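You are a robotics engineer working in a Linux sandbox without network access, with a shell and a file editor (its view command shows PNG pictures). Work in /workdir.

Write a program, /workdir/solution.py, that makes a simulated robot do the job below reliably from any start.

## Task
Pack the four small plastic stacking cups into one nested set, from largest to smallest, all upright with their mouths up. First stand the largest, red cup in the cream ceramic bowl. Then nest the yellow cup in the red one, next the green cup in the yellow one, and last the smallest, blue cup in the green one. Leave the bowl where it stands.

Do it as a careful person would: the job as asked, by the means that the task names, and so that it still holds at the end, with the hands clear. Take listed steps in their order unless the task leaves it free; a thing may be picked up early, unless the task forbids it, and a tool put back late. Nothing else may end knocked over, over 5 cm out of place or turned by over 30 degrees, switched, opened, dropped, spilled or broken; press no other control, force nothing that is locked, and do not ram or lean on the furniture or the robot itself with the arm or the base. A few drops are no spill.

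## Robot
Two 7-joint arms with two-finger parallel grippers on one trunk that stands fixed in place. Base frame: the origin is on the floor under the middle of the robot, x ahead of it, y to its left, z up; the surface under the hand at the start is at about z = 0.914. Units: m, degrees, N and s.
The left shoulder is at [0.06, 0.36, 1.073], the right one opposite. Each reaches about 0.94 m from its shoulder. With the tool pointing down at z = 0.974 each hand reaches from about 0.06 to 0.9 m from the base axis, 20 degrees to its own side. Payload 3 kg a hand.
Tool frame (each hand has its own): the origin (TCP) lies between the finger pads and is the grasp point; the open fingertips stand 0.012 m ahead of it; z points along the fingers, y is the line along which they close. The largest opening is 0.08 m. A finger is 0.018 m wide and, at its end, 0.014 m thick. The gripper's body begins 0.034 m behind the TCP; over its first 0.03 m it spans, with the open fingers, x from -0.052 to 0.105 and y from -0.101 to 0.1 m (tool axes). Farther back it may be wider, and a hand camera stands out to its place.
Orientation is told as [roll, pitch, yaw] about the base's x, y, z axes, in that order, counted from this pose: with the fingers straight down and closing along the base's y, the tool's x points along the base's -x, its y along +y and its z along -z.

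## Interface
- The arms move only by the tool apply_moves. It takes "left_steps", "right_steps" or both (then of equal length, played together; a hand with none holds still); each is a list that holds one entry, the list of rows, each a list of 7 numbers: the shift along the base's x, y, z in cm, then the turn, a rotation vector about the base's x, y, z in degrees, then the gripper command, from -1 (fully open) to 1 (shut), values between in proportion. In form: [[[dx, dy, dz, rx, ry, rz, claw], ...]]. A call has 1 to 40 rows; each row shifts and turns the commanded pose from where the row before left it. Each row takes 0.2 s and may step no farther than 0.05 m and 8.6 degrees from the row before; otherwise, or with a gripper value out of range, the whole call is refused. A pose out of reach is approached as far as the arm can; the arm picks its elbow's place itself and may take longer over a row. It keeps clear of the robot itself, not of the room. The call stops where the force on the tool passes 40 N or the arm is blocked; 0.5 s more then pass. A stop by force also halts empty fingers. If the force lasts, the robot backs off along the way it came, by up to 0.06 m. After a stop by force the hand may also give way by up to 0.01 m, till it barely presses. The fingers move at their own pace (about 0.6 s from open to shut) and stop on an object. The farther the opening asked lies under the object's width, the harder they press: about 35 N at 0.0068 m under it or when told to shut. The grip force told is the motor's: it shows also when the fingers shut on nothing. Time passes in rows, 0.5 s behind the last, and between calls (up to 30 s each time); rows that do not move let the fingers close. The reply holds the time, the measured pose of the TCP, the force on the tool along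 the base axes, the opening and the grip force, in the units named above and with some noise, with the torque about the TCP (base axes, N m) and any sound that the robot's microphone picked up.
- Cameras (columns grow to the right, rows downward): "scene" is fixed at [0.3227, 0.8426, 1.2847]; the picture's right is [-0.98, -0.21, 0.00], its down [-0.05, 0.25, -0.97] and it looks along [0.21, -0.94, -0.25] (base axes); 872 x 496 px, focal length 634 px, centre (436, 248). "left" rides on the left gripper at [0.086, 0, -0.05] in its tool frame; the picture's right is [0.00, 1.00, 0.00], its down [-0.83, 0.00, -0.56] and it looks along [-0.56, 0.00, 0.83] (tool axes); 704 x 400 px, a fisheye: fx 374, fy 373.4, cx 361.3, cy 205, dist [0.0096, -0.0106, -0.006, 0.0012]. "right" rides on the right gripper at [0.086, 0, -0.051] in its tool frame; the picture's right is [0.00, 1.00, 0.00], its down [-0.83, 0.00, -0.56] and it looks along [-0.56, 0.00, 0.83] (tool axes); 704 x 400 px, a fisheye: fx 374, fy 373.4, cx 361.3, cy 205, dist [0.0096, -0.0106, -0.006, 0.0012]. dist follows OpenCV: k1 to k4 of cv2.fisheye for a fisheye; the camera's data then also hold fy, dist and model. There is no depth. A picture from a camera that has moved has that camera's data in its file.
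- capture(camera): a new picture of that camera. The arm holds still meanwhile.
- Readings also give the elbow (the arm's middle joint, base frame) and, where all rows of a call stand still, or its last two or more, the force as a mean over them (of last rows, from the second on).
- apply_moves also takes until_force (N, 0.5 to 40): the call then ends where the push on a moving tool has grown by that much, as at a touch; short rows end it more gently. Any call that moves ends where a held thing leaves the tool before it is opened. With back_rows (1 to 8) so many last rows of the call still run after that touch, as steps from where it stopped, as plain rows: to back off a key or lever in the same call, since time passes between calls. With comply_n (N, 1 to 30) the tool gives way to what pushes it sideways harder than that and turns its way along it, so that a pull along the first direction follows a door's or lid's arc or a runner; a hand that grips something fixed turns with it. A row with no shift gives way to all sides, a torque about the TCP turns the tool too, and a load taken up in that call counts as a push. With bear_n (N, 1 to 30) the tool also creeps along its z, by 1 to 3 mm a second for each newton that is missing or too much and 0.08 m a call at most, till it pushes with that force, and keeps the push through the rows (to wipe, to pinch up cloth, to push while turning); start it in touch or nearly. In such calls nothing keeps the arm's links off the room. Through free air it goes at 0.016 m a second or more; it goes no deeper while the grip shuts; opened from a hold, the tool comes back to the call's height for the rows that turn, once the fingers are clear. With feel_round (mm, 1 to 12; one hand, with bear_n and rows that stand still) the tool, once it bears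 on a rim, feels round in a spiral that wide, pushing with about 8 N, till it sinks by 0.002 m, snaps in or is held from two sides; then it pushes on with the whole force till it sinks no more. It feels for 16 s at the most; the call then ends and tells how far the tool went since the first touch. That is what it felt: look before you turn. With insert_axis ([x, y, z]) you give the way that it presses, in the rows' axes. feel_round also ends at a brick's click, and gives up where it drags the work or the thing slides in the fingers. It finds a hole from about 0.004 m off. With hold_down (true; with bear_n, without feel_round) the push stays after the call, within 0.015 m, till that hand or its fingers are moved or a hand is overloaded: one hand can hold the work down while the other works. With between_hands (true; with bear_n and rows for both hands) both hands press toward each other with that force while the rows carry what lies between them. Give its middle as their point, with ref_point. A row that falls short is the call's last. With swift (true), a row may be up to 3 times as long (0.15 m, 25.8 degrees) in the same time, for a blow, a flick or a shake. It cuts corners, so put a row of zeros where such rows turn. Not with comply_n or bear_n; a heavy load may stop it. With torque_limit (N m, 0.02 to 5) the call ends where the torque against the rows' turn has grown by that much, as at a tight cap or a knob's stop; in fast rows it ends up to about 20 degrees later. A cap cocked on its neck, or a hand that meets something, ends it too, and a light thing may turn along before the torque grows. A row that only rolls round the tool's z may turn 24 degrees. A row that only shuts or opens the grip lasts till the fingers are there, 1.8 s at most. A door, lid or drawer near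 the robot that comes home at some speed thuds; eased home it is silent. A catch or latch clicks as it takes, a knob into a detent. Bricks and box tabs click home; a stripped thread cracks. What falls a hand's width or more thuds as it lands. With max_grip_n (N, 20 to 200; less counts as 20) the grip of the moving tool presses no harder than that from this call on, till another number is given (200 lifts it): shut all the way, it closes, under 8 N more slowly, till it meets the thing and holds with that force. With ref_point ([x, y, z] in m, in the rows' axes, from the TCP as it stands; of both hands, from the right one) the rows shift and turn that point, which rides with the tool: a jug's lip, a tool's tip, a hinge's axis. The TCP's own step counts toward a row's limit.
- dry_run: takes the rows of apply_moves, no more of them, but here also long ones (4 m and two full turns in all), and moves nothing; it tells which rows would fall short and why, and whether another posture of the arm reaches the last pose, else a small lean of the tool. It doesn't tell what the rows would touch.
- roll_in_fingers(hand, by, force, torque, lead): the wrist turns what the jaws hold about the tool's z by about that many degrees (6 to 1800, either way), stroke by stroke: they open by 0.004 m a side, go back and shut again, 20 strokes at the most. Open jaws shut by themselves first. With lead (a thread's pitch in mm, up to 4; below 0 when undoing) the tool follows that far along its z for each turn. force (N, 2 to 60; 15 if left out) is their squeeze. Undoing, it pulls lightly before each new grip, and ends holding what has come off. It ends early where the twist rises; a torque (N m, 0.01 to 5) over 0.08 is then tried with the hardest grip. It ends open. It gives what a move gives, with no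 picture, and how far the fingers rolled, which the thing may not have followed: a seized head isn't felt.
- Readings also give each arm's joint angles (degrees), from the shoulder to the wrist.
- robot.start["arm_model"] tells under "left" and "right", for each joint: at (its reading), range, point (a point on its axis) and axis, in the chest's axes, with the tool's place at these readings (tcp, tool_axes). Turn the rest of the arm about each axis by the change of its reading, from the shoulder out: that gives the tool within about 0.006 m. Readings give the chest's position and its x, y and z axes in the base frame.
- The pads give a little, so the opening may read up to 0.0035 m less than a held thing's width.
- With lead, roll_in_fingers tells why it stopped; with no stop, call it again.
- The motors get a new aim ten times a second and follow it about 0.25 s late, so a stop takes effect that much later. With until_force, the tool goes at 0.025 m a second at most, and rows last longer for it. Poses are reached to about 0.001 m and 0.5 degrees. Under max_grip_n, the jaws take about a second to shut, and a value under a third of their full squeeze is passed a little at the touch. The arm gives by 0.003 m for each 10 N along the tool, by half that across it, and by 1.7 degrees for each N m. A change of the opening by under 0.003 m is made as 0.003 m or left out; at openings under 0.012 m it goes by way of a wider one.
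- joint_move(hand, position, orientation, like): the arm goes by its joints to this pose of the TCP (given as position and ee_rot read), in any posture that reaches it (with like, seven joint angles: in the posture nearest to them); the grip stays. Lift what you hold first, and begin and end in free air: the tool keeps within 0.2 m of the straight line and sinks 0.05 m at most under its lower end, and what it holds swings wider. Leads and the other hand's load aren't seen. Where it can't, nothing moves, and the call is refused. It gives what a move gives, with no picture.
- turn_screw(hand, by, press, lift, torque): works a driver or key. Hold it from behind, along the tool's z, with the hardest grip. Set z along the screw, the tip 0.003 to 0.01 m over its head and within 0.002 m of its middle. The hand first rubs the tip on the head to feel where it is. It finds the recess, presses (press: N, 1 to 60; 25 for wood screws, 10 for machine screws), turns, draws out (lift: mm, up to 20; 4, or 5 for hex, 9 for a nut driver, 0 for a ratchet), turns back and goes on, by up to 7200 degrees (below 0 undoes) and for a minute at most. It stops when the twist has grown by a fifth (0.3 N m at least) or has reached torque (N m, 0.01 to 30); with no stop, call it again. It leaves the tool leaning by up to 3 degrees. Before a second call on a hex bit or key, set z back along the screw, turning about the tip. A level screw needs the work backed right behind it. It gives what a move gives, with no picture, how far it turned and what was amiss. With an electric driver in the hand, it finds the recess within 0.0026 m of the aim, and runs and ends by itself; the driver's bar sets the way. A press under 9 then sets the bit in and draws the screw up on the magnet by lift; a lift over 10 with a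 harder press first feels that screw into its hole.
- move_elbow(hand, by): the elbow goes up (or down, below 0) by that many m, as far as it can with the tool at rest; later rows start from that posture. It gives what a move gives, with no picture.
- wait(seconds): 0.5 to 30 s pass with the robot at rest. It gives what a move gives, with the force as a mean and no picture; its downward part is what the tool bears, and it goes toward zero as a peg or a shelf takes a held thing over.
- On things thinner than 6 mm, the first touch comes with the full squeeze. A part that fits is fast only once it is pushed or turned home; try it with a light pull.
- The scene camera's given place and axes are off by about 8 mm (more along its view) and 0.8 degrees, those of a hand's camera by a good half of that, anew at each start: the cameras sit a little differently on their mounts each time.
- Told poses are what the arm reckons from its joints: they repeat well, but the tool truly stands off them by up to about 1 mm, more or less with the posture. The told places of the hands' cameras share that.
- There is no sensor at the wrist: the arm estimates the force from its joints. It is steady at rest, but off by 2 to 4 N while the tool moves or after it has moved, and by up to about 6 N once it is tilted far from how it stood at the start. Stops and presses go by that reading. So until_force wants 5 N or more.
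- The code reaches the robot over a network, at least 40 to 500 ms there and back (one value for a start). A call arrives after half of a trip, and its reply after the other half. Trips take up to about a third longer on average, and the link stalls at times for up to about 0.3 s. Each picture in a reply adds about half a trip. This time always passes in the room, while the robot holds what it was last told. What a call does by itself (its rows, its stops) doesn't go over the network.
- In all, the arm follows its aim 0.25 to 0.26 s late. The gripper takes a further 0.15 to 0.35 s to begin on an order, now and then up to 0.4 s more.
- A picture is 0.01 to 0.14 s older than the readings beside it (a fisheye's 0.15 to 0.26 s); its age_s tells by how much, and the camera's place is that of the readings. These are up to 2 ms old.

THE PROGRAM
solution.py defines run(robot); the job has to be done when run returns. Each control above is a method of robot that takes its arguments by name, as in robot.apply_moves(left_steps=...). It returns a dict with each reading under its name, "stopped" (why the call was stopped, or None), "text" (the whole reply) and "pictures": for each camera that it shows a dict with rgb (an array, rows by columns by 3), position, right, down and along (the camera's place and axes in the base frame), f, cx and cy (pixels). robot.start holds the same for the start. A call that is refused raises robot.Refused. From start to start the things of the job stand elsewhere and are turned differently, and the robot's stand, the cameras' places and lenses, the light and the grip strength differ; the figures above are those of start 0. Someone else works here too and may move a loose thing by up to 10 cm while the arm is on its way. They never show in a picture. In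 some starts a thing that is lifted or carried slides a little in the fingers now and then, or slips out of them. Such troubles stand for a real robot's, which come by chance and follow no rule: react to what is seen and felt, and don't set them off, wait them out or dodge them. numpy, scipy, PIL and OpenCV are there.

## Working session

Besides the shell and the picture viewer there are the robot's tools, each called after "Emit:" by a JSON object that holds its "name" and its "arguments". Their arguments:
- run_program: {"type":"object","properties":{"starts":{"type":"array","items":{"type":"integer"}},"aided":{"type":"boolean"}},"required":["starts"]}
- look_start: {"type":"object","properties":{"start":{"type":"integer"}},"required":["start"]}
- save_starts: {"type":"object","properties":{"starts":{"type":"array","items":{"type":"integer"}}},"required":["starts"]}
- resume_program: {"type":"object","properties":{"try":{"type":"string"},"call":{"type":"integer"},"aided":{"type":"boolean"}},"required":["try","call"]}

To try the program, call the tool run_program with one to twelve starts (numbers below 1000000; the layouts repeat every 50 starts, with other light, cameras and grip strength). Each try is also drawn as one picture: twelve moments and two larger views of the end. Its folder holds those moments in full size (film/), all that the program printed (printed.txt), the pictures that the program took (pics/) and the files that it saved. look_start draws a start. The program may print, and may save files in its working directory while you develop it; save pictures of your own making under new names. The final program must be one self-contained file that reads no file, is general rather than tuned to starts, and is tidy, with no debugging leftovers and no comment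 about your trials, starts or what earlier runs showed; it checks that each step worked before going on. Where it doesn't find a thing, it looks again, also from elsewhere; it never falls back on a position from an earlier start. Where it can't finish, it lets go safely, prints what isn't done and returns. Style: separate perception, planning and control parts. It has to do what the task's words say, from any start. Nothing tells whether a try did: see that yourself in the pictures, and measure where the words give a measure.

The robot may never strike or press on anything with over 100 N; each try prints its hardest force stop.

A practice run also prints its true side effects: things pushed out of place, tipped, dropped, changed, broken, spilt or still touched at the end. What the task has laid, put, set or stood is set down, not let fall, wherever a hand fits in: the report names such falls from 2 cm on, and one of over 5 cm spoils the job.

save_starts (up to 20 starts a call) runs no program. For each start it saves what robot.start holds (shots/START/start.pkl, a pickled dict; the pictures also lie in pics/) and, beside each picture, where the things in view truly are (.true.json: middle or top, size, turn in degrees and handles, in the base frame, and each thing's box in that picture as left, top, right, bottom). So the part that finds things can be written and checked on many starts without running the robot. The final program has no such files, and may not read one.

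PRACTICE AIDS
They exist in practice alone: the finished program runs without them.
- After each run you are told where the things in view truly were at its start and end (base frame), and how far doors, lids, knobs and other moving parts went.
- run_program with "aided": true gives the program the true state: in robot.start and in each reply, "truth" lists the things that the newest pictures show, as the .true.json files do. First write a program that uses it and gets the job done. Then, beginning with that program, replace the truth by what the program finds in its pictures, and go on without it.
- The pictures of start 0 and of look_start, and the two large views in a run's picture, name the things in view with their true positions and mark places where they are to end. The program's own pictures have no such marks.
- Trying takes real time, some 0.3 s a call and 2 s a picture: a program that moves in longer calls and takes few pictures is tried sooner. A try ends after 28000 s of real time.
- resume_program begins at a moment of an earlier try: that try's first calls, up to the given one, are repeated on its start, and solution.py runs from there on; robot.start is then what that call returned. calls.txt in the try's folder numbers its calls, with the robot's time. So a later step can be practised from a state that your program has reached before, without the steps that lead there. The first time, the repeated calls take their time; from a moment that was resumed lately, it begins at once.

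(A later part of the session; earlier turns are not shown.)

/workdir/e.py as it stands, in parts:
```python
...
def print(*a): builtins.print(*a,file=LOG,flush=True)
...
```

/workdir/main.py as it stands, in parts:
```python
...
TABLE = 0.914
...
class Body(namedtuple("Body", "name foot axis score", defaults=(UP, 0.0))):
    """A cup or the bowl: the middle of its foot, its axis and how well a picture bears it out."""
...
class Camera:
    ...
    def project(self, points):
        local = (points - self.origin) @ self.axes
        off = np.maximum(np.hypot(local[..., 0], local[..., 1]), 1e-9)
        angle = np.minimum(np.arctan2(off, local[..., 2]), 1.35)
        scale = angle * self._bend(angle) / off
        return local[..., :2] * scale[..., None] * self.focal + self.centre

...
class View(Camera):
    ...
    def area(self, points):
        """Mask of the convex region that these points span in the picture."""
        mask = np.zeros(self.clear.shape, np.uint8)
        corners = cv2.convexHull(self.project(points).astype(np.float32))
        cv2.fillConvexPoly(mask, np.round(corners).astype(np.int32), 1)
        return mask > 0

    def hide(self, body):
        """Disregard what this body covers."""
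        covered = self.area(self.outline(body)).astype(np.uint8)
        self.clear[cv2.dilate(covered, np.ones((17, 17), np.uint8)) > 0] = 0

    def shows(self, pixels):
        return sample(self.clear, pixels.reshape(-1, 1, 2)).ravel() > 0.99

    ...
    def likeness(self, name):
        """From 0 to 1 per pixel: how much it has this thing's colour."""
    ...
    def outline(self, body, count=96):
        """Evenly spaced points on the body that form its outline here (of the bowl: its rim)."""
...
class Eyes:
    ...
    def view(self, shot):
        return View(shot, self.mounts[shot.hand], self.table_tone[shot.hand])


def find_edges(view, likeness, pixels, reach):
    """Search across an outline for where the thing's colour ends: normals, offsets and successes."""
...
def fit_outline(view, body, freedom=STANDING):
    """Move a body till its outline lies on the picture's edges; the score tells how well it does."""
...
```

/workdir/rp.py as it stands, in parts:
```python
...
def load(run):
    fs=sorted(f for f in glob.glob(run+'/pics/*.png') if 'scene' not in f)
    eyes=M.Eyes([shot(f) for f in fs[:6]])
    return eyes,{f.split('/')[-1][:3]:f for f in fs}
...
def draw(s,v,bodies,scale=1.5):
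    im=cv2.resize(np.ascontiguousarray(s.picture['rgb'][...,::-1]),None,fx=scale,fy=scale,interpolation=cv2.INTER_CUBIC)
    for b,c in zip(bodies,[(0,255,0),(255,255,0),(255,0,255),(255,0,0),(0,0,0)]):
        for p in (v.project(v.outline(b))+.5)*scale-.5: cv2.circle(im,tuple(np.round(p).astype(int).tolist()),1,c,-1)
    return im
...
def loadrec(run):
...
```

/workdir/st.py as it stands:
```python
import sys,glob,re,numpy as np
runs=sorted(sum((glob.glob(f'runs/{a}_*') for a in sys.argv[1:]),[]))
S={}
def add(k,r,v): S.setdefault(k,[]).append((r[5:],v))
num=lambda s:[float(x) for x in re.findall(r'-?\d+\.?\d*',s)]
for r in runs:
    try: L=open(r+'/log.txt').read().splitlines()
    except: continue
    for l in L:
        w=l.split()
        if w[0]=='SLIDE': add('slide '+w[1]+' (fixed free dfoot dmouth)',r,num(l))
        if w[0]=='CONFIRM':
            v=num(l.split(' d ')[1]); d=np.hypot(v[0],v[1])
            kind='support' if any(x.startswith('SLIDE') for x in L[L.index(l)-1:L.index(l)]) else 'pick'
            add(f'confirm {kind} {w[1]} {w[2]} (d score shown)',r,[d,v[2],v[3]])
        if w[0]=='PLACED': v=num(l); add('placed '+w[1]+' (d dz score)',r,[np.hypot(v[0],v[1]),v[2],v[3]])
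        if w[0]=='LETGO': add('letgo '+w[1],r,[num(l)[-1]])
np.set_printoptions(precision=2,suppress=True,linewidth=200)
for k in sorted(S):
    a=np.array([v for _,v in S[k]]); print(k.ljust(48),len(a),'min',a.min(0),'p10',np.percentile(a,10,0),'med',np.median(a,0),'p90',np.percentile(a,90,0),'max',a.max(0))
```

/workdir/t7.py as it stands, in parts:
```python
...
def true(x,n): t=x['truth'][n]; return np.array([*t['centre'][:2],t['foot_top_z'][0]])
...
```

View /workdir/v/a.png

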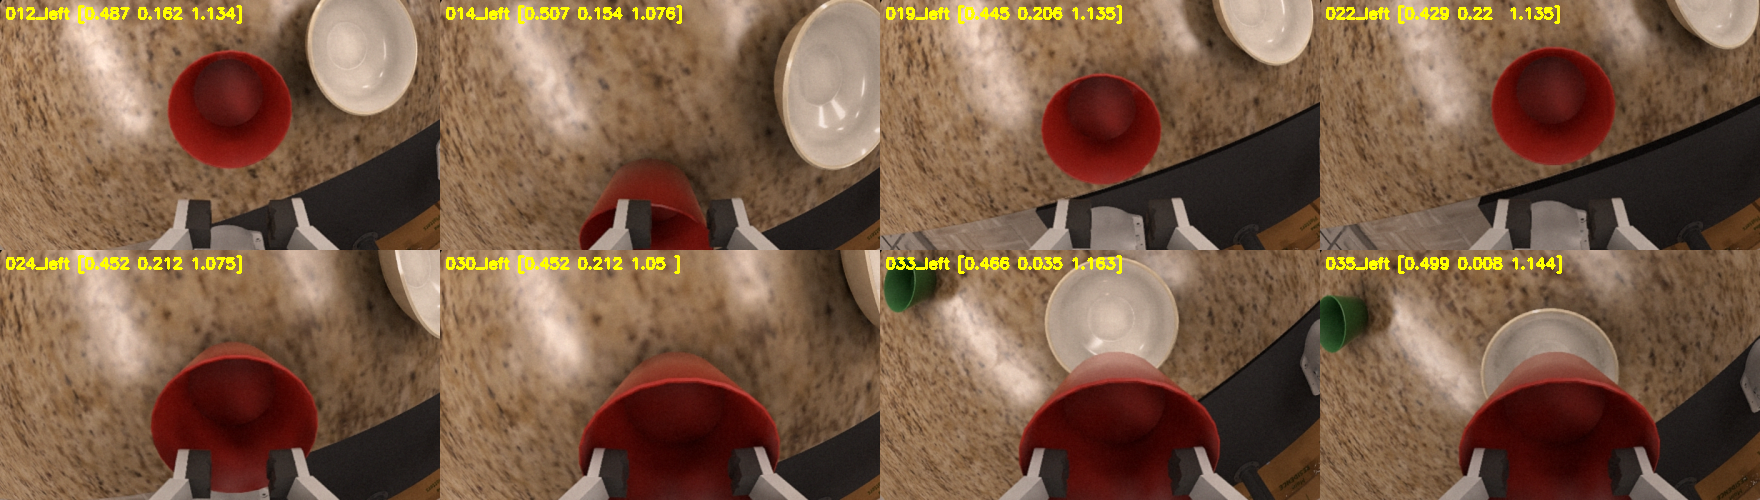

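Emit:
{"name": "run_program", "arguments": {"starts": [21,22,23,24,25,26,28,29,30,31,32,33]}}

```text
start 21: the program ran to its end; ended at 140 s after 91 calls; force stops 0; side effects: none; picture: runs/015_start21/film.png
truly, at the start (base frame, m): stacking cup middle [0.567, 0.134, 0.948], turned 99.0 degrees; side bowl middle [0.58, -0.049, 0.94], turned 122.0 degrees; stacking cup middle [0.747, -0.258, 0.943], turned -84.0 degrees; stacking cup middle [0.786, 0.329, 0.939], turned 41.0 degrees; stacking cup middle [0.794, -0.032, 0.934], turned 14.0 degrees; paper plate middle [0.81, -0.475, 0.924], turned 90.0 degrees; chocolate cookie middle [0.818, -0.482, 0.924], turned 90.0 degrees
truly, at the end (base frame, m): stacking cup middle [0.58, -0.049, 0.961], turned 84.0 degrees; side bowl middle [0.58, -0.049, 0.94], turned 122.0 degrees; stacking cup middle [0.581, -0.048, 0.961], turned -62.0 degrees; stacking cup middle [0.581, -0.049, 0.96], turned 4.0 degrees; stacking cup middle [0.581, -0.049, 0.96], turned 21.0 degrees; paper plate middle [0.81, -0.475, 0.924], turned 90.0 degrees; chocolate cookie middle [0.818, -0.482, 0.924], turned 90.0 degrees
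All four cups are nested in the bowl.

start 22: the program ran to its end; ended at 113 s after 88 calls; force stops 0; side effects: none; picture: runs/015_start22/film.png
truly, at the start (base frame, m): stacking cup middle [0.549, 0.069, 0.948], turned 154.0 degrees; side bowl middle [0.595, -0.087, 0.94], turned -134.0 degrees; stacking cup middle [0.559, -0.314, 0.943], turned -63.0 degrees; stacking cup middle [0.832, -0.077, 0.939], turned 145.0 degrees; stacking cup middle [0.749, -0.165, 0.934], turned -99.0 degrees
truly, at the end (base frame, m): stacking cup middle [0.594, -0.087, 0.961], turned 140.0 degrees; side bowl middle [0.594, -0.087, 0.94], turned -134.0 degrees; stacking cup middle [0.594, -0.087, 0.961], turned -40.0 degrees; stacking cup middle [0.594, -0.087, 0.96], turned 152.0 degrees; stacking cup middle [0.593, -0.088, 0.96], turned -89.0 degrees
All four cups are nested in the bowl.

start 23: the program ran to its end; ended at 131 s after 91 calls; force stops 0; side effects: none; picture: runs/015_start23/film.png
truly, at the start (base frame, m): stacking cup middle [0.406, 0.357, 0.948], turned 77.0 degrees; side bowl middle [0.539, 0.137, 0.94], turned -35.0 degrees; stacking cup middle [0.523, -0.359, 0.943], turned 117.0 degrees; stacking cup middle [0.688, 0.194, 0.939], turned -86.0 degrees; stacking cup middle [0.837, -0.164, 0.934], turned 75.0 degrees
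truly, at the end (base frame, m): stacking cup middle [0.539, 0.137, 0.961], turned 51.0 degrees; side bowl middle [0.539, 0.137, 0.94], turned -35.0 degrees; stacking cup middle [0.539, 0.137, 0.961], turned 163.0 degrees; stacking cup middle [0.54, 0.138, 0.96], turned -91.0 degrees; stacking cup middle [0.54, 0.138, 0.96], turned 107.0 degrees; paper plate middle [0.66, -0.625, 0.924], turned 90.0 degrees; chocolate cookie middle [0.668, -0.632, 0.924], turned 90.0 degrees; glass plant bowl middle [0.845, -0.6, 0.976], turned 90.0 degrees
All four cups are nested in the bowl.

start 24: the program ran to its end; ended at 138 s after 89 calls; force stops 0; side effects: none; picture: runs/015_start24/film.png
truly, at the start (base frame, m): stacking cup middle [0.663, 0.298, 0.948], turned -67.0 degrees; side bowl middle [0.546, 0.006, 0.94], turned -20.0 degrees; stacking cup middle [0.73, -0.3, 0.943], turned -85.0 degrees; stacking cup middle [0.789, -0.082, 0.939], turned -154.0 degrees; stacking cup middle [0.935, -0.363, 0.934], turned 29.0 degrees
truly, at the end (base frame, m): stacking cup middle [0.546, 0.006, 0.961], turned -97.0 degrees; side bowl middle [0.546, 0.006, 0.94], turned -20.0 degrees; stacking cup middle [0.546, 0.007, 0.961], turned -53.0 degrees; stacking cup middle [0.546, 0.008, 0.96], turned -139.0 degrees; stacking cup middle [0.546, 0.008, 0.96], turned 64.0 degrees
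All four cups are nested in the bowl.

start 25: the program ran to its end; ended at 132 s after 92 calls; force stops 0; side effects: none; picture: runs/015_start25/film.png
truly, at the start (base frame, m): stacking cup middle [0.622, 0.196, 0.948], turned 1.0 degrees; side bowl middle [0.685, -0.055, 0.94], turned 104.0 degrees; stacking cup middle [0.627, -0.227, 0.943], turned 34.0 degrees; stacking cup middle [0.747, -0.201, 0.939], turned 153.0 degrees; stacking cup middle [0.946, -0.3, 0.934], turned 167.0 degrees
truly, at the end (base frame, m): stacking cup middle [0.685, -0.055, 0.961], turned -16.0 degrees; side bowl middle [0.685, -0.055, 0.94], turned 104.0 degrees; stacking cup middle [0.685, -0.056, 0.961], turned 47.0 degrees; stacking cup middle [0.686, -0.057, 0.96], turned 151.0 degrees; stacking cup middle [0.687, -0.057, 0.96], turned -173.0 degrees
truly, parts that move: serving drawer slides from 0 (shut) to 430 (open) mm: 0 at the start, 0 to 0 on the way, 0 at the end; wrap top drawer slides from 0 (shut) to 430 (open) mm: 0 at the start, 0 to 0 on the way, 0 at the end; wrap second drawer slides from 0 (shut) to 430 (open) mm: 0 at the start, 0 to 0 on the way, 0 at the end
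Setback: the hand has no room at the green cup.
All four cups are nested in the bowl.

start 26: the program ran to its end; ended at 129 s after 91 calls; force stops 0; side effects: none; picture: runs/015_start26/film.png
truly, at the start (base frame, m): stacking cup middle [0.629, 0.152, 0.948], turned -174.0 degrees; side bowl middle [0.616, -0.013, 0.94], turned 17.0 degrees; stacking cup middle [0.754, -0.363, 0.943], turned 175.0 degrees; stacking cup middle [0.783, 0.009, 0.939], turned 107.0 degrees; stacking cup middle [0.878, -0.041, 0.934], turned 77.0 degrees
truly, at the end (base frame, m): stacking cup middle [0.616, -0.013, 0.961], turned 173.0 degrees; side bowl middle [0.616, -0.013, 0.94], turned 18.0 degrees; stacking cup middle [0.616, -0.013, 0.961], turned -151.0 degrees; stacking cup middle [0.616, -0.014, 0.96], turned 99.0 degrees; stacking cup middle [0.615, -0.014, 0.96], turned 87.0 degrees
truly, parts that move: serving drawer slides from 0 (shut) to 430 (open) mm: 0 at the start, 0 to 0 on the way, 0 at the end; wrap top drawer slides from 0 (shut) to 430 (open) mm: 0 at the start, 0 to 0 on the way, 0 at the end
All four cups are nested in the bowl.

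start 28: the program ran to its end; ended at 140 s after 95 calls; force stops 0; side effects: none; picture: runs/015_start28/film.png
truly, at the start (base frame, m): stacking cup middle [0.609, 0.228, 0.948], turned -118.0 degrees; side bowl middle [0.507, 0.006, 0.94], turned 95.0 degrees; stacking cup middle [0.633, -0.364, 0.943], turned -138.0 degrees; stacking cup middle [0.824, -0.019, 0.939], turned 128.0 degrees; stacking cup middle [0.933, -0.163, 0.934], turned -31.0 degrees
truly, at the end (base frame, m): stacking cup middle [0.507, 0.006, 0.961], turned -143.0 degrees; side bowl middle [0.507, 0.006, 0.94], turned 95.0 degrees; stacking cup middle [0.507, 0.006, 0.961], turned -100.0 degrees; stacking cup middle [0.508, 0.006, 0.96], turned 141.0 degrees; stacking cup middle [0.509, 0.006, 0.96], turned -6.0 degrees
Setback: the red cup is not where it was.
All four cups are nested in the bowl.

start 29: the program ran to its end; ended at 152 s after 89 calls; force stops 0; side effects: none; picture: runs/015_start29/film.png
truly, at the start (base frame, m): stacking cup middle [0.543, 0.257, 0.948], turned -179.0 degrees; side bowl middle [0.563, -0.082, 0.94], turned 56.0 degrees; stacking cup middle [0.711, -0.355, 0.943], turned 135.0 degrees; stacking cup middle [0.727, -0.009, 0.939], turned -106.0 degrees; stacking cup middle [0.761, -0.25, 0.934], turned -22.0 degrees
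truly, at the end (base frame, m): stacking cup middle [0.563, -0.082, 0.961], turned 152.0 degrees; side bowl middle [0.563, -0.082, 0.94], turned 55.0 degrees; stacking cup middle [0.563, -0.082, 0.961], turned 164.0 degrees; stacking cup middle [0.564, -0.083, 0.96], turned -106.0 degrees; stacking cup middle [0.565, -0.083, 0.96], turned -3.0 degrees
All four cups are nested in the bowl.

start 30: the program ran to its end; ended at 182 s after 97 calls; force stops 0; side effects: none; picture: runs/015_start30/film.png
truly, at the start (base frame, m): stacking cup middle [0.415, 0.356, 0.948], turned 93.0 degrees; side bowl middle [0.437, 0.002, 0.94], turned -25.0 degrees; stacking cup middle [0.416, -0.315, 0.943], turned -76.0 degrees; stacking cup middle [0.729, 0.2, 0.939], turned -137.0 degrees; stacking cup middle [0.837, -0.11, 0.934], turned 135.0 degrees
truly, at the end (base frame, m): stacking cup middle [0.437, 0.002, 0.961], turned 52.0 degrees; side bowl middle [0.437, 0.002, 0.94], turned -25.0 degrees; stacking cup middle [0.437, 0.001, 0.961], turned -54.0 degrees; stacking cup middle [0.437, 0.001, 0.96], turned -167.0 degrees; stacking cup middle [0.437, 0.002, 0.96], turned 161.0 degrees; paper plate middle [0.66, -0.625, 0.924], turned 90.0 degrees; chocolate cookie middle [0.668, -0.632, 0.924], turned 90.0 degrees; pothos cutting middle [0.846, -0.586, 1.029], turned 90.0 degrees; glass plant bowl middle [0.845, -0.6, 0.976], turned 90.0 degrees
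truly, parts that move: serving drawer slides from 0 (shut) to 430 (open) mm: 0 at the start, 0 to 0 on the way, 0 at the end; wrap top drawer slides from 0 (shut) to 430 (open) mm: 0 at the start, 0 to 0 on the way, 0 at the end; wrap second drawer slides from 0 (shut) to 430 (open) mm: 0 at the start, 0 to 0 on the way, 0 at the end; label roll cover turns from 0 (shut) to 100 (open) degrees: -0 at the start, -0 to -0 on the way, -0 at the end
Setback: the yellow cup is not where it was.
All four cups are nested in the bowl.

start 31: the program ran to its end; ended at 146 s after 91 calls; force stops 0; side effects: none; picture: runs/015_start31/film.png
truly, at the start (base frame, m): stacking cup middle [0.675, 0.242, 0.948], turned 45.0 degrees; side bowl middle [0.79, -0.032, 0.94], turned 122.0 degrees; stacking cup middle [0.599, -0.193, 0.943], turned 85.0 degrees; stacking cup middle [0.874, 0.258, 0.939], turned 10.0 degrees; stacking cup middle [0.915, -0.289, 0.934], turned -93.0 degrees
truly, at the end (base frame, m): stacking cup middle [0.79, -0.032, 0.961], turned 30.0 degrees; side bowl middle [0.79, -0.032, 0.94], turned 122.0 degrees; stacking cup middle [0.79, -0.032, 0.961], turned 93.0 degrees; stacking cup middle [0.789, -0.033, 0.96], turned -10.0 degrees; stacking cup middle [0.789, -0.033, 0.96], turned -71.0 degrees
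All four cups are nested in the bowl.

start 32: the program ran to its end; ended at 125 s after 96 calls; force stops 0; side effects: none; picture: runs/015_start32/film.png
truly, at the start (base frame, m): stacking cup middle [0.354, 0.284, 0.948], turned -83.0 degrees; side bowl middle [0.599, 0.213, 0.94], turned -19.0 degrees; stacking cup middle [0.55, -0.233, 0.943], turned -71.0 degrees; stacking cup middle [0.724, 0.03, 0.939], turned 154.0 degrees; stacking cup middle [0.436, -0.19, 0.934], turned -3.0 degrees; pothos cutting middle [0.796, -0.436, 1.029], turned 90.0 degrees; glass plant bowl middle [0.795, -0.45, 0.976], turned 90.0 degrees; paper plate middle [0.61, -0.475, 0.924], turned 90.0 degrees; chocolate cookie middle [0.618, -0.482, 0.924], turned 90.0 degrees; apricot jam jar lid middle [0.82, -0.578, 0.997], turned 55.0 degrees
truly, at the end (base frame, m): stacking cup middle [0.599, 0.213, 0.961], turned -101.0 degrees; side bowl middle [0.598, 0.213, 0.94], turned -19.0 degrees; stacking cup middle [0.599, 0.214, 0.961], turned -36.0 degrees; stacking cup middle [0.599, 0.215, 0.96], turned 168.0 degrees; stacking cup middle [0.599, 0.215, 0.96], turned 21.0 degrees; paper plate middle [0.61, -0.475, 0.924], turned 90.0 degrees; chocolate cookie middle [0.618, -0.482, 0.924], turned 90.0 degrees; pothos cutting middle [0.796, -0.436, 1.029], turned 90.0 degrees; glass plant bowl middle [0.795, -0.45, 0.976], turned 90.0 degrees; apricot jam jar lid middle [0.82, -0.578, 0.997], turned 55.0 degrees; apricot jam jar middle [0.82, -0.578, 0.958], turned 55.0 degrees
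truly, parts that move: serving drawer slides from 0 (shut) to 430 (open) mm: 0 at the start, 0 to 0 on the way, 0 at the end; wrap top drawer slides from 0 (shut) to 430 (open) mm: 0 at the start, 0 to 0 on the way, 0 at the end; wrap second drawer slides from 0 (shut) to 430 (open) mm: 0 at the start, 0 to 0 on the way, 0 at the end; party top drawer slides from 0 (shut) to 430 (open) mm: 0 at the start, 0 to 0 on the way, 0 at the end
Setback: the yellow cup is not where it was.
All four cups are nested in the bowl.

start 33: the program ran to its end; ended at 121 s after 91 calls; force stops 0; side effects: none; picture: runs/015_start33/film.png
truly, at the start (base frame, m): stacking cup middle [0.704, 0.378, 0.948], turned 113.0 degrees; side bowl middle [0.601, -0.005, 0.94], turned -54.0 degrees; stacking cup middle [0.528, -0.288, 0.943], turned -100.0 degrees; stacking cup middle [0.777, 0.137, 0.939], turned 54.0 degrees; stacking cup middle [0.791, -0.35, 0.934], turned 76.0 degrees
truly, at the end (base frame, m): stacking cup middle [0.601, -0.006, 0.961], turned 79.0 degrees; side bowl middle [0.601, -0.006, 0.94], turned -54.0 degrees; stacking cup middle [0.601, -0.007, 0.961], turned -69.0 degrees; stacking cup middle [0.602, -0.007, 0.96], turned 55.0 degrees; stacking cup middle [0.602, -0.007, 0.96], turned 105.0 degrees
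All four cups are nested in the bowl.
```

Emit:
{"name": "run_program", "arguments": {"starts": [35,36,37,55,88,77,50,57,70,89,51,56]}}

```text
start 35: the program ran to its end; ended at 148 s after 91 calls; force stops 0; side effects: none; picture: runs/016_start35/film.png
truly, at the start (base frame, m): stacking cup middle [0.744, 0.24, 0.948], turned 92.0 degrees; side bowl middle [0.577, -0.179, 0.94], turned 176.0 degrees; stacking cup middle [0.726, -0.474, 0.943], turned -33.0 degrees; stacking cup middle [0.813, 0.091, 0.939], turned -16.0 degrees; stacking cup middle [0.838, -0.421, 0.934], turned 44.0 degrees
truly, at the end (base frame, m): stacking cup middle [0.577, -0.179, 0.961], turned 56.0 degrees; side bowl middle [0.577, -0.179, 0.94], turned 176.0 degrees; stacking cup middle [0.577, -0.179, 0.961], turned -7.0 degrees; stacking cup middle [0.577, -0.18, 0.96], turned -43.0 degrees; stacking cup middle [0.578, -0.179, 0.96], turned 68.0 degrees
All four cups are nested in the bowl.

start 36: the program ran to its end; ended at 117 s after 98 calls; force stops 0; side effects: none; picture: runs/016_start36/film.png
truly, at the start (base frame, m): stacking cup middle [0.625, 0.263, 0.948], turned -91.0 degrees; side bowl middle [0.405, -0.111, 0.94], turned -155.0 degrees; stacking cup middle [0.479, -0.402, 0.943], turned 176.0 degrees; stacking cup middle [0.61, -0.033, 0.939], turned -155.0 degrees; stacking cup middle [0.856, -0.253, 0.934], turned -62.0 degrees; wrap top drawer middle [0.559, -0.29, 0.77], slid to 0.0 (shut 0.0, open 0.43)
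truly, at the end (base frame, m): stacking cup middle [0.405, -0.111, 0.961], turned -139.0 degrees; side bowl middle [0.405, -0.111, 0.94], turned -155.0 degrees; stacking cup middle [0.405, -0.11, 0.961], turned -143.0 degrees; stacking cup middle [0.405, -0.109, 0.96], turned -148.0 degrees; stacking cup middle [0.405, -0.109, 0.96], turned -33.0 degrees; paper plate middle [0.71, -0.675, 0.924], turned 90.0 degrees; chocolate cookie middle [0.718, -0.682, 0.924], turned 90.0 degrees
truly, parts that move: wrap top drawer slides from 0 (shut) to 430 (open) mm: 0 at the start, 0 to 0 on the way, 0 at the end
Setback: the red cup is not where it was.
Setback: the red cup is not where it was.
All four cups are nested in the bowl.

start 37: the program ran to its end; ended at 122 s after 94 calls; force stops 0; side effects: none; picture: runs/016_start37/film.png
truly, at the start (base frame, m): stacking cup middle [0.634, 0.229, 0.948], turned 28.0 degrees; side bowl middle [0.832, -0.163, 0.94], turned -3.0 degrees; stacking cup middle [0.704, -0.429, 0.943], turned -147.0 degrees; stacking cup middle [0.597, -0.097, 0.939], turned -148.0 degrees; stacking cup middle [0.881, -0.322, 0.934], turned -127.0 degrees
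truly, at the end (base frame, m): stacking cup middle [0.833, -0.163, 0.961], turned 0.0 degrees; side bowl middle [0.833, -0.163, 0.94], turned -3.0 degrees; stacking cup middle [0.833, -0.164, 0.961], turned -128.0 degrees; stacking cup middle [0.833, -0.165, 0.96], turned -162.0 degrees; stacking cup middle [0.834, -0.165, 0.96], turned -116.0 degrees
truly, parts that move: serving drawer slides from 0 (shut) to 430 (open) mm: 0 at the start, 0 to 0 on the way, 0 at the end; wrap top drawer slides from 0 (shut) to 430 (open) mm: 0 at the start, 0 to 0 on the way, 0 at the end; wrap second drawer slides from 0 (shut) to 430 (open) mm: 0 at the start, 0 to 0 on the way, 0 at the end
Setback: the red cup is not where it was.
All four cups are nested in the bowl.

start 55: the program ran to its end; ended at 149 s after 90 calls; force stops 0; side effects: none; picture: runs/016_start55/film.png
truly, at the start (base frame, m): stacking cup middle [0.594, -0.118, 0.948], turned -174.0 degrees; side bowl middle [0.772, -0.085, 0.94], turned -68.0 degrees; stacking cup middle [0.646, -0.531, 0.943], turned -157.0 degrees; stacking cup middle [0.761, 0.148, 0.939], turned -18.0 degrees; stacking cup middle [0.904, -0.238, 0.934], turned 54.0 degrees
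truly, at the end (base frame, m): stacking cup middle [0.772, -0.085, 0.961], turned -177.0 degrees; side bowl middle [0.772, -0.085, 0.94], turned -68.0 degrees; stacking cup middle [0.772, -0.085, 0.961], turned -121.0 degrees; stacking cup middle [0.772, -0.085, 0.96], turned -34.0 degrees; stacking cup middle [0.771, -0.086, 0.96], turned 68.0 degrees
All four cups are nested in the bowl.

start 88: the program ran to its end; ended at 149 s after 91 calls; force stops 0; side effects: none; picture: runs/016_start88/film.png
truly, at the start (base frame, m): stacking cup middle [0.568, 0.35, 0.948], turned -157.0 degrees; side bowl middle [0.528, -0.01, 0.94], turned -172.0 degrees; stacking cup middle [0.562, -0.277, 0.943], turned 35.0 degrees; stacking cup middle [0.961, 0.218, 0.939], turned -144.0 degrees; stacking cup middle [0.908, -0.274, 0.934], turned -173.0 degrees
truly, at the end (base frame, m): stacking cup middle [0.528, -0.009, 0.961], turned 170.0 degrees; side bowl middle [0.528, -0.009, 0.94], turned -171.0 degrees; stacking cup middle [0.529, -0.01, 0.961], turned 65.0 degrees; stacking cup middle [0.529, -0.011, 0.96], turned -174.0 degrees; stacking cup middle [0.53, -0.011, 0.96], turned -139.0 degrees; paper plate middle [0.81, -0.575, 0.924], turned 90.0 degrees; chocolate cookie middle [0.818, -0.582, 0.924], turned 90.0 degrees
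truly, parts that move: serving drawer slides from 0 (shut) to 430 (open) mm: 0 at the start, 0 to 0 on the way, 0 at the end; wrap top drawer slides from 0 (shut) to 430 (open) mm: 0 at the start, 0 to 0 on the way, 0 at the end; wrap second drawer slides from 0 (shut) to 430 (open) mm: 0 at the start, 0 to 0 on the way, 0 at the end; label roll cover turns from 0 (shut) to 100 (open) degrees: -0 at the start, -0 to -0 on the way, -0 at the end
All four cups are nested in the bowl.

start 77: the program ran to its end; ended at 228 s after 110 calls; force stops 0; side effects: none; picture: runs/016_start77/film.png
truly, at the start (base frame, m): stacking cup middle [0.834, 0.268, 0.948], turned -172.0 degrees; side bowl middle [0.84, 0.103, 0.94], turned 61.0 degrees; stacking cup middle [0.804, -0.251, 0.943], turned 100.0 degrees; stacking cup middle [0.576, 0.132, 0.939], turned 40.0 degrees; stacking cup middle [0.578, -0.151, 0.934], turned -95.0 degrees
truly, at the end (base frame, m): stacking cup middle [0.84, 0.103, 0.961], turned 176.0 degrees; side bowl middle [0.84, 0.103, 0.94], turned 61.0 degrees; stacking cup middle [0.84, 0.102, 0.961], turned 137.0 degrees; stacking cup middle [0.84, 0.101, 0.96], turned 46.0 degrees; stacking cup middle [0.84, 0.1, 0.96], turned -71.0 degrees
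truly, parts that move: serving drawer slides from 0 (shut) to 430 (open) mm: 0 at the start, 0 to 0 on the way, 0 at the end; wrap top drawer slides from 0 (shut) to 430 (open) mm: 0 at the start, 0 to 0 on the way, 0 at the end
All four cups are nested in the bowl.

start 50: the program ran to its end; ended at 132 s after 91 calls; force stops 0; side effects: none; picture: runs/016_start50/film.png
truly, at the start (base frame, m): stacking cup middle [0.532, 0.331, 0.948], turned 70.0 degrees; side bowl middle [0.4, 0.047, 0.94], turned -165.0 degrees; stacking cup middle [0.596, -0.296, 0.943], turned -91.0 degrees; stacking cup middle [0.741, 0.267, 0.939], turned -106.0 degrees; stacking cup middle [0.823, -0.03, 0.934], turned -50.0 degrees; pothos cutting middle [0.846, -0.486, 1.029], turned 90.0 degrees
truly, at the end (base frame, m): stacking cup middle [0.4, 0.047, 0.961], turned 31.0 degrees; side bowl middle [0.4, 0.047, 0.94], turned -165.0 degrees; stacking cup middle [0.399, 0.047, 0.961], turned -49.0 degrees; stacking cup middle [0.4, 0.047, 0.96], turned -141.0 degrees; stacking cup middle [0.399, 0.048, 0.96], turned -22.0 degrees; paper plate middle [0.66, -0.525, 0.924], turned 90.0 degrees; chocolate cookie middle [0.668, -0.532, 0.924], turned 90.0 degrees; pothos cutting middle [0.846, -0.486, 1.029], turned 90.0 degrees; glass plant bowl middle [0.845, -0.5, 0.976], turned 90.0 degrees
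All four cups are nested in the bowl.

start 57: the program ran to its end; ended at 157 s after 91 calls; force stops 0; side effects: none; picture: runs/016_start57/film.png
truly, at the start (base frame, m): stacking cup middle [0.613, 0.247, 0.948], turned 63.0 degrees; side bowl middle [0.359, -0.05, 0.94], turned -43.0 degrees; stacking cup middle [0.571, -0.263, 0.943], turned 141.0 degrees; stacking cup middle [0.817, 0.037, 0.939], turned 27.0 degrees; stacking cup middle [0.652, -0.062, 0.934], turned 5.0 degrees
truly, at the end (base frame, m): stacking cup middle [0.359, -0.05, 0.961], turned 17.0 degrees; side bowl middle [0.359, -0.05, 0.94], turned -43.0 degrees; stacking cup middle [0.359, -0.05, 0.961], turned 176.0 degrees; stacking cup middle [0.358, -0.051, 0.96], turned -5.0 degrees; stacking cup middle [0.358, -0.052, 0.96], turned 24.0 degrees; paper plate middle [0.66, -0.625, 0.924], turned 90.0 degrees; chocolate cookie middle [0.668, -0.632, 0.924], turned 90.0 degrees; pothos cutting middle [0.846, -0.586, 1.029], turned 90.0 degrees; glass plant bowl middle [0.845, -0.6, 0.976], turned 90.0 degrees
truly, parts that move: serving drawer slides from 0 (shut) to 430 (open) mm: 0 at the start, 0 to 0 on the way, 0 at the end; wrap top drawer slides from 0 (shut) to 430 (open) mm: 0 at the start, 0 to 0 on the way, 0 at the end; wrap second drawer slides from 0 (shut) to 430 (open) mm: 0 at the start, 0 to 0 on the way, 0 at the end; label roll cover turns from 0 (shut) to 100 (open) degrees: -0 at the start, -0 to -0 on the way, -0 at the end
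All four cups are nested in the bowl.

start 70: the program ran to its end; ended at 120 s after 89 calls; force stops 0; side effects: none; picture: runs/016_start70/film.png
truly, at the start (base frame, m): stacking cup middle [0.341, 0.188, 0.948], turned -164.0 degrees; side bowl middle [0.42, 0.033, 0.94], turned -60.0 degrees; stacking cup middle [0.433, -0.266, 0.943], turned 105.0 degrees; stacking cup middle [0.572, 0.205, 0.939], turned 1.0 degrees; stacking cup middle [0.722, 0.135, 0.934], turned 20.0 degrees
truly, at the end (base frame, m): stacking cup middle [0.42, 0.033, 0.961], turned -180.0 degrees; side bowl middle [0.42, 0.033, 0.94], turned -61.0 degrees; stacking cup middle [0.421, 0.033, 0.961], turned 137.0 degrees; stacking cup middle [0.422, 0.033, 0.96], turned -27.0 degrees; stacking cup middle [0.422, 0.033, 0.96], turned -2.0 degrees; paper plate middle [0.66, -0.525, 0.924], turned 90.0 degrees; chocolate cookie middle [0.668, -0.532, 0.924], turned 90.0 degrees; pothos cutting middle [0.846, -0.486, 1.029], turned 90.0 degrees; glass plant bowl middle [0.845, -0.5, 0.976], turned 90.0 degrees
truly, parts that move: wrap top drawer slides from 0 (shut) to 430 (open) mm: 0 at the start, 0 to 0 on the way, 0 at the end; wrap second drawer slides from 0 (shut) to 430 (open) mm: 0 at the start, 0 to 0 on the way, 0 at the end
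All four cups are nested in the bowl.

start 89: the program ran to its end; ended at 165 s after 112 calls; force stops 0; side effects: none; picture: runs/016_start89/film.png
truly, at the start (base frame, m): stacking cup middle [0.651, 0.316, 0.948], turned -147.0 degrees; side bowl middle [0.6, -0.04, 0.94], turned -42.0 degrees; stacking cup middle [0.799, -0.268, 0.943], turned 42.0 degrees; stacking cup middle [0.67, 0.139, 0.939], turned -124.0 degrees; stacking cup middle [0.919, -0.072, 0.934], turned -113.0 degrees
truly, at the end (base frame, m): stacking cup middle [0.599, -0.04, 0.961], turned -179.0 degrees; side bowl middle [0.599, -0.04, 0.94], turned -42.0 degrees; stacking cup middle [0.6, -0.04, 0.961], turned 66.0 degrees; stacking cup middle [0.601, -0.041, 0.96], turned -141.0 degrees; stacking cup middle [0.601, -0.042, 0.96], turned -101.0 degrees
All four cups are nested in the bowl.

start 51: the program ran to its end; ended at 152 s after 91 calls; force stops 0; side effects: none; picture: runs/016_start51/film.png
truly, at the start (base frame, m): stacking cup middle [0.638, 0.193, 0.948], turned -134.0 degrees; side bowl middle [0.707, 0.013, 0.94], turned -8.0 degrees; stacking cup middle [0.477, -0.414, 0.943], turned -167.0 degrees; stacking cup middle [0.872, 0.168, 0.939], turned -111.0 degrees; stacking cup middle [0.623, -0.19, 0.934], turned 106.0 degrees
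truly, at the end (base frame, m): stacking cup middle [0.707, 0.013, 0.961], turned -143.0 degrees; side bowl middle [0.707, 0.013, 0.94], turned -8.0 degrees; stacking cup middle [0.707, 0.012, 0.961], turned -129.0 degrees; stacking cup middle [0.707, 0.011, 0.96], turned -126.0 degrees; stacking cup middle [0.706, 0.011, 0.96], turned 119.0 degrees; paper plate middle [0.81, -0.625, 0.924], turned 90.0 degrees
All four cups are nested in the bowl.

start 56: the program ran to its end; ended at 157 s after 110 calls; force stops 0; side effects: none; picture: runs/016_start56/film.png
truly, at the start (base frame, m): stacking cup middle [0.72, 0.176, 0.948], turned 75.0 degrees; side bowl middle [0.814, -0.215, 0.94], turned 154.0 degrees; stacking cup middle [0.55, -0.227, 0.943], turned 1.0 degrees; stacking cup middle [0.925, 0.129, 0.939], turned -6.0 degrees; stacking cup middle [0.81, -0.353, 0.934], turned 17.0 degrees
truly, at the end (base frame, m): stacking cup middle [0.813, -0.214, 0.961], turned 48.0 degrees; side bowl middle [0.813, -0.214, 0.94], turned 154.0 degrees; stacking cup middle [0.814, -0.214, 0.961], turned -3.0 degrees; stacking cup middle [0.814, -0.214, 0.96], turned -49.0 degrees; stacking cup middle [0.815, -0.214, 0.96], turned 72.0 degrees
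All four cups are nested in the bowl.
```

```bash
cd /workdir; python3 st.py 015 016; grep -h PICKED runs/01[456]_*/log.txt | sed 's/Stance//g' | awk '{print}' | grep -v "swing=0).*swing=0)" | cut -c1-160; ls shots | wc -l; python3 - <<'E'
import json,glob,numpy as np
rows=[]
for d in sorted(glob.glob('/workdir/shots/*'),key=lambda s:int(s.split('/')[-1])):
    T={}
    for f in glob.glob(d+'/**/*.true.json',recursive=True):
        j=json.load(open(f)); L=j if isinstance(j,list) else j.get('things',j)
        for t in L: T[(t['name'],str(t.get('centre',t.get('middle'))))]=t
    if d.endswith('/0'): print(list(T.values())[:2])
    job=[t for t in T.values() if t['name'] in('stacking cup','side bowl')]
    oth=[t for t in T.values() if t not in job]
    for o in oth:
        c=o.get('centre',o.get('middle'))
        if c is None or c[2]<0.915: continue
        for t in job:
            p=t.get('centre',t.get('middle')); rows.append((round(float(np.hypot(c[0]-p[0],c[1]-p[1])),3),d.split('/')[-1],o['name'],o.get('size'),c,p))
for r in sorted(rows)[:25]: print(r)
E
```

```text
confirm pick blue 0.004 (d score shown)          25 min [0.1  0.68 0.58] p10 [0.31 0.83 0.62] med [0.81 0.92 0.68] p90 [2.12 0.98 0.7 ] max [2.76 1.   0.7 ]
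confirm pick blue 0.015 (d score shown)          25 min [1. 1. 1.] p10 [1.76 1.   1.  ] med [4.18 1.   1.  ] p90 [8.6 1.  1. ] max [10.87  1.    1.  ]
confirm pick green 0.004 (d score shown)         25 min [0.1  0.85 0.6 ] p10 [0.22 0.91 0.68] med [0.64 0.99 0.7 ] p90 [1.52 1.   0.72] max [1.97 1.   0.72]
confirm pick green 0.015 (d score shown)         26 min [0.45 1.   1.  ] p10 [1.37 1.   1.  ] med [2.28 1.   1.  ] p90 [4.74 1.   1.  ] max [6.38 1.   1.  ]
confirm pick red 0.004 (d score shown)           27 min [0.   0.   0.54] p10 [0.28 0.83 0.62] med [0.54 0.99 0.66] p90 [1.33 1.   0.73] max [16.83  1.    0.74]
confirm pick red 0.015 (d score shown)           28 min [0.22 0.   1.  ] p10 [0.52 0.98 1.  ] med [1.39 1.   1.  ] p90 [3.88 1.   1.  ] max [6.8 1.  1. ]
confirm pick yellow 0.004 (d score shown)        27 min [0.14 0.   0.66] p10 [0.3  0.81 0.68] med [0.54 1.   0.7 ] p90 [1.5  1.   0.72] max [22.94  1.    0.73]
confirm pick yellow 0.015 (d score shown)        27 min [0.2  0.94 1.  ] p10 [1.01 1.   1.  ] med [3.49 1.   1.  ] p90 [5.97 1.   1.  ] max [12.45  1.    1.  ]
confirm support bowl 0.007 (d score shown)       23 min [0.32 0.66 0.43] p10 [0.62 0.77 0.52] med [1.08 0.91 0.55] p90 [3.45 0.96 0.57] max [4.97 0.98 0.58]
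confirm support bowl 0.015 (d score shown)       24 min [0.14 0.58 0.53] p10 [0.92 0.64 0.59] med [2.54 0.82 0.68] p90 [4.42 0.94 0.74] max [5.59 1.   0.75]
confirm support green 0.007 (d score shown)      24 min [0.1  0.73 0.42] p10 [0.31 0.81 0.47] med [1.22 0.86 0.6 ] p90 [2.27 1.   0.62] max [2.37 1.   0.65]
confirm support green 0.015 (d score shown)      24 min [0.2  0.81 1.  ] p10 [0.47 1.   1.  ] med [1.75 1.   1.  ] p90 [3.67 1.   1.  ] max [3.81 1.   1.  ]
confirm support red 0.007 (d score shown)        24 min [0.14 0.75 0.49] p10 [0.25 0.75 0.5 ] med [0.7  0.81 0.52] p90 [1.36 0.92 0.54] max [2.92 1.   0.56]
confirm support red 0.015 (d score shown)        24 min [0.14 0.93 0.67] p10 [0.46 1.   0.75] med [1.86 1.   0.76] p90 [2.89 1.   0.77] max [3.5  1.   0.77]
confirm support yellow 0.007 (d score shown)     23 min [0.36 0.75 0.51] p10 [0.4  0.8  0.52] med [0.8  0.87 0.56] p90 [1.6  0.98 0.58] max [1.94 1.   0.58]
confirm support yellow 0.015 (d score shown)     24 min [0.14 0.98 0.81] p10 [0.33 1.   0.82] med [0.87 1.   0.83] p90 [3.07 1.   0.88] max [3.54 1.   0.9 ]
letgo blue                                       25 min [-1.7] p10 [-0.6] med [0.] p90 [1.06] max [1.8]
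letgo green                                      25 min [-1.7] p10 [-0.86] med [-0.1] p90 [0.6] max [2.4]
letgo red                                        24 min [-0.8] p10 [-0.07] med [0.7] p90 [1.5] max [1.6]
letgo yellow                                     25 min [-1.7] p10 [-1.06] med [-0.5] p90 [-0.1] max [0.4]
placed blue (d dz score)                         25 min [ 0.51 -0.6   0.91] p10 [0.64 0.7  0.96] med [1.58 2.7  1.  ] p90 [2.04 4.3  1.  ] max [3.01 4.7  1.  ]
placed green (d dz score)                        25 min [ 0.45 -0.9   1.  ] p10 [0.8 0.9 1. ] med [1.39 2.3  1.  ] p90 [2.1  4.82 1.  ] max [2.8 5.8 1. ]
placed red (d dz score)                          24 min [ 0.22 -4.8   1.  ] p10 [ 0.51 -3.54  1.  ] med [ 1.27 -1.4   1.  ] p90 [2.41 1.81 1.  ] max [2.88 2.1  1.  ]
placed yellow (d dz score)                       25 min [ 0.4 -3.1  1. ] p10 [ 0.56 -1.94  1.  ] med [1.12 0.7  1.  ] p90 [1.8  1.66 1.  ] max [2.2 2.4 1. ]
slide blue (fixed free dfoot dmouth)             50 min [0.62 0.67 0.9  0.6 ] p10 [0.69 0.81 1.2  1.19] med [0.82 0.91 2.15 2.  ] p90 [0.93 1.   3.32 2.91] max [0.96 1.   7.1  3.4 ]
slide green (fixed free dfoot dmouth)            50 min [0.62 0.87 0.3  0.7 ] p10 [0.81 0.91 0.99 1.09] med [0.89 0.98 1.6  1.7 ] p90 [0.93 1.   2.51 2.5 ] max [0.95 1.   3.5  3.6 ]
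slide red (fixed free dfoot dmouth)              48 min [0.8  0.38 0.8  0.8 ] p10 [0.82 0.72 1.17 1.5 ] med [0.9  0.98 2.15 2.05] p90 [0.93 1.   3.77 2.8 ] max [0.95 1.   7.5  3.2 ]
slide yellow (fixed free dfoot dmouth)           50 min [0.78 0.96 0.3  0.5 ] p10 [0.79 0.98 0.9  0.9 ] med [0.87 1.   1.55 1.5 ] p90 [0.91 1.   2.2  2.21] max [0.93 1.   3.3  3.1 ]
PICKED green (hand='right', lean=12, swing=-15) (hand='right', lean=12, swing=0) cost 3.7 goal [ 0.6876 -0.0568  0.935 ]
PICKED blue (hand='right', lean=12, swing=45) (hand='right', lean=12, swing=0) cost 8.3 goal [ 0.8124 -0.2119  0.939 ]
40
[{'name': 'stacking cup', 'centre': [0.532, 0.331, 0.948], 'size': [0.09, 0.086, 0.068], 'yaw': 70.0, 'tilt': 0, 'foot_top_z': [0.914, 0.982], 'box': [322, -6, 442, 106]}, {'name': 'side bowl', 'centre': [0.4, 0.047, 0.94], 'size': [0.12, 0.117, 0.051], 'yaw': -165.0, 'tilt': 0, 'foot_top_z': [0.914, 0.965], 'box': [1, -145, 170, 37]}]
(0.226, '21', 'paper plate', [0.18, 0.18, 0.02], [0.81, -0.475, 0.924], [0.747, -0.258, 0.943])
(0.235, '21', 'chocolate cookie', [0.072, 0.072, 0.011], [0.818, -0.482, 0.924], [0.747, -0.258, 0.943])
(0.249, '32', 'paper plate', [0.18, 0.18, 0.02], [0.61, -0.475, 0.924], [0.55, -0.233, 0.943])
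(0.258, '32', 'chocolate cookie', [0.072, 0.072, 0.011], [0.618, -0.482, 0.924], [0.55, -0.233, 0.943])
(0.279, '4', 'paper plate', [0.18, 0.18, 0.02], [0.71, -0.475, 0.924], [0.585, -0.226, 0.943])
(0.288, '4', 'chocolate cookie', [0.072, 0.072, 0.011], [0.718, -0.482, 0.924], [0.585, -0.226, 0.943])
(0.319, '32', 'pothos cutting', [0.197, 0.227, 0.215], [0.796, -0.436, 1.029], [0.55, -0.233, 0.943])
(0.327, '32', 'glass plant bowl', [0.135, 0.132, 0.125], [0.795, -0.45, 0.976], [0.55, -0.233, 0.943])
(0.334, '32', 'paper plate', [0.18, 0.18, 0.02], [0.61, -0.475, 0.924], [0.436, -0.19, 0.934])
(0.344, '32', 'chocolate cookie', [0.072, 0.072, 0.011], [0.618, -0.482, 0.924], [0.436, -0.19, 0.934])
(0.384, '11', 'pothos cutting', [0.197, 0.227, 0.215], [0.796, -0.536, 1.029], [0.44, -0.391, 0.943])
(0.436, '32', 'pothos cutting', [0.197, 0.227, 0.215], [0.796, -0.436, 1.029], [0.436, -0.19, 0.934])
(0.438, '32', 'apricot jam jar lid', [0.073, 0.073, 0.014], [0.82, -0.578, 0.997], [0.55, -0.233, 0.943])
(0.443, '21', 'paper plate', [0.18, 0.18, 0.02], [0.81, -0.475, 0.924], [0.794, -0.032, 0.934])
(0.443, '32', 'glass plant bowl', [0.135, 0.132, 0.125], [0.795, -0.45, 0.976], [0.436, -0.19, 0.934])
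(0.444, '14', 'pothos cutting', [0.197, 0.227, 0.215], [0.846, -0.486, 1.029], [0.441, -0.303, 0.943])
(0.451, '21', 'chocolate cookie', [0.072, 0.072, 0.011], [0.818, -0.482, 0.924], [0.794, -0.032, 0.934])
(0.452, '11', 'pothos cutting', [0.197, 0.227, 0.215], [0.796, -0.536, 1.029], [0.57, -0.145, 0.934])
(0.472, '32', 'pothos cutting', [0.197, 0.227, 0.215], [0.796, -0.436, 1.029], [0.724, 0.03, 0.939])
(0.477, '4', 'paper plate', [0.18, 0.18, 0.02], [0.71, -0.475, 0.924], [0.784, -0.004, 0.939])
(0.482, '4', 'paper plate', [0.18, 0.18, 0.02], [0.71, -0.475, 0.924], [0.574, -0.013, 0.94])
(0.483, '4', 'chocolate cookie', [0.072, 0.072, 0.011], [0.718, -0.482, 0.924], [0.784, -0.004, 0.939])
(0.484, '21', 'paper plate', [0.18, 0.18, 0.02], [0.81, -0.475, 0.924], [0.58, -0.049, 0.94])
(0.485, '32', 'glass plant bowl', [0.135, 0.132, 0.125], [0.795, -0.45, 0.976], [0.724, 0.03, 0.939])
(0.491, '4', 'chocolate cookie', [0.072, 0.072, 0.011], [0.718, -0.482, 0.924], [0.574, -0.013, 0.94])
```

```bash
cd /workdir && cat > t16.py <<'E'
from rp import *
from main import *
import pickle
np.set_printoptions(precision=2,suppress=True,linewidth=200)
LAY=pickle.load(open('layouts.pkl','rb'))
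def bowl_cases(pats=('014','015','016')):
    for run in sorted(sum((glob.glob(f'runs/{p}_*') for p in pats),[])):
        eyes,S,R=loadrec(run); n=int(run.split('start')[1])%50
        ks=[k for k,r in enumerate(R) if 'held' in r and r['held'][0]=='red'][-2:]
        vs=[]
        for k in ks:
            v=eyes.view(S[k]); v.hide(Body(*R[k]['held'])); vs.append((S[k],v))
        yield run,n,vs
if __name__=='__main__':
    print(type(LAY),LAY[0])
E
python3 t16.py
```

```text
<class 'dict'> {'red': [0.532, 0.331, 0.948], 'bowl': [0.4, 0.047, 0.94], 'yellow': [0.596, -0.296, 0.943], 'green': [0.741, 0.267, 0.939], 'blue': [0.823, -0.03, 0.934]}
```

```bash
cd /workdir && cat > t17.py <<'E'
from t16 import *
C=list(bowl_cases()); pickle.dump(C,open('bowlcases.pkl','wb'))
rows=[]
for run,n,vs in C:
    t=Body('bowl',np.array([*LAY[n]['bowl'][:2],TABLE]))
    for j,(s,v) in enumerate(vs):
        b=fit_outline(v,t._replace(foot=t.foot+[.002,-.002,0])); rows.append((b.score,run,j,s,v,b,t))
rows.sort(key=lambda r:r[0]); T=[]
for sc,run,j,s,v,b,t in rows[:6]:
    px=v.project(v.outline(b)); nm,off,found=find_edges(v,v.likeness('bowl'),px,5)
    inner=v.area(v.outline(b))&(v.clear>0)
    print(run,j,round(sc,2),(b.foot-t.foot)*1e3,'filled',v.likeness('bowl')[inner].mean(),'found',found.sum(),'shown',v.shows(px).sum(),off[found])
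    im=draw(s,v,[b],2)
    for p in (px+nm*off[:,None])[found]: cv2.circle(im,tuple(int(x) for x in (p+.5)*2),2,(0,0,255),-1)
    T.append(im[:560,420:1020])
cv2.imwrite('v/a.png',np.vstack([np.hstack(T[:3]),np.hstack(T[3:])]))
E
time python3 t17.py
```

```text
runs/016_start37 1 0.0 [ 2. -2.  0.] filled nan found 0 shown 0 []
runs/016_start55 0 0.58 [-0.92 -0.76  0.  ] filled 0.9776975 found 37 shown 55 [-0.5  1.   1.   1.  -5.  -5.  -5.  -4.5 -5.   0.   0.5  0.5  0.   0.   0.   0.   0.   0.   0.5  0.   0.5 -0.5 -0.5  0.   0.   0.   0.   0.   0.   0.   0.   0.   0.   0.   0.   0.  -0.5]
runs/016_start56 0 0.63 [-0.4   2.42  0.  ] filled 0.97427887 found 58 shown 68 [ 0.5  0.5  1.   0.  -5.  -5.  -5.  -5.  -5.  -5.  -5.  -5.   5.   4.   4.   5.   5.  -4.5 -4.5  0.   0.   0.   0.   0.5  0.   0.   0.   0.   1.   0.5  0.   1.  -0.5  0.  -0.5 -0.5 -0.5  0.  -0.5
  0.  -0.5 -0.5 -0.5  0.  -0.5  0.   0.5  0.5  0.   0.  -0.5  0.  -0.5 -0.5  0.   0.5  0.5  0.5]
runs/015_start22 0 0.63 [-2.37 -2.18  0.  ] filled 0.9765384 found 41 shown 52 [ 0.   0.5  0.5  0.5  1.  -5.  -5.  -5.  -5.  -4.5 -5.  -4.5 -5.   1.5  1.5  0.   0.   0.   0.   0.   0.   0.5  0.   0.   0.   0.  -0.5  0.5  0.   0.   0.   0.  -0.5  0.  -0.5  0.   0.   0.   0.
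 -1.5 -0.5]
runs/016_start56 1 0.66 [0.4 3.4 0. ] filled 0.9442556 found 32 shown 41 [-5.  -5.  -5.  -5.  -4.5 -5.   0.5  0.   0.  -0.5  0.  -0.5  0.   0.  -0.5 -0.5  0.   0.   0.   0.   0.   0.   0.5  0.5  0.5  0.5  0.   0.   0.5  0.5  1.5  1. ]
runs/014_start27 0 0.68 [-0.62  2.06  0.  ] filled 0.94865215 found 65 shown 70 [-0.5  0.5  0.5  0.5  1.   0.5  1.   1.5 -5.  -5.  -5.  -5.  -5.  -5.  -5.  -5.  -5.  -5.  -5.  -5.  -5.  -5.  -5.  -5.  -5.  -5.  -0.5 -1.  -1.  -1.5 -1.5 -1.5 -1.5 -3.  -3.  -2.5 -2.5 -2.5 -2.5
 -2.  -2.  -2.  -2.  -2.  -1.5 -1.5 -1.  -1.5 -1.  -1.  -1.  -1.  -1.  -1.  -0.5 -0.5 -0.5 -0.5  0.  -0.5  0.   0.5  0.5  0.   0. ]/workdir/t17.py:12: RuntimeWarning: Mean of empty slice.
  print(run,j,round(sc,2),(b.foot-t.foot)*1e3,'filled',v.likeness('bowl')[inner].mean(),'found',found.sum(),'shown',v.shows(px).sum(),off[found])
numpy/_core/_methods.py:144: RuntimeWarning: invalid value encountered in divide
  ret = ret.dtype.type(ret / rcount)

real	1m20.363s
user	1m21.810s
sys	0m6.454s
```

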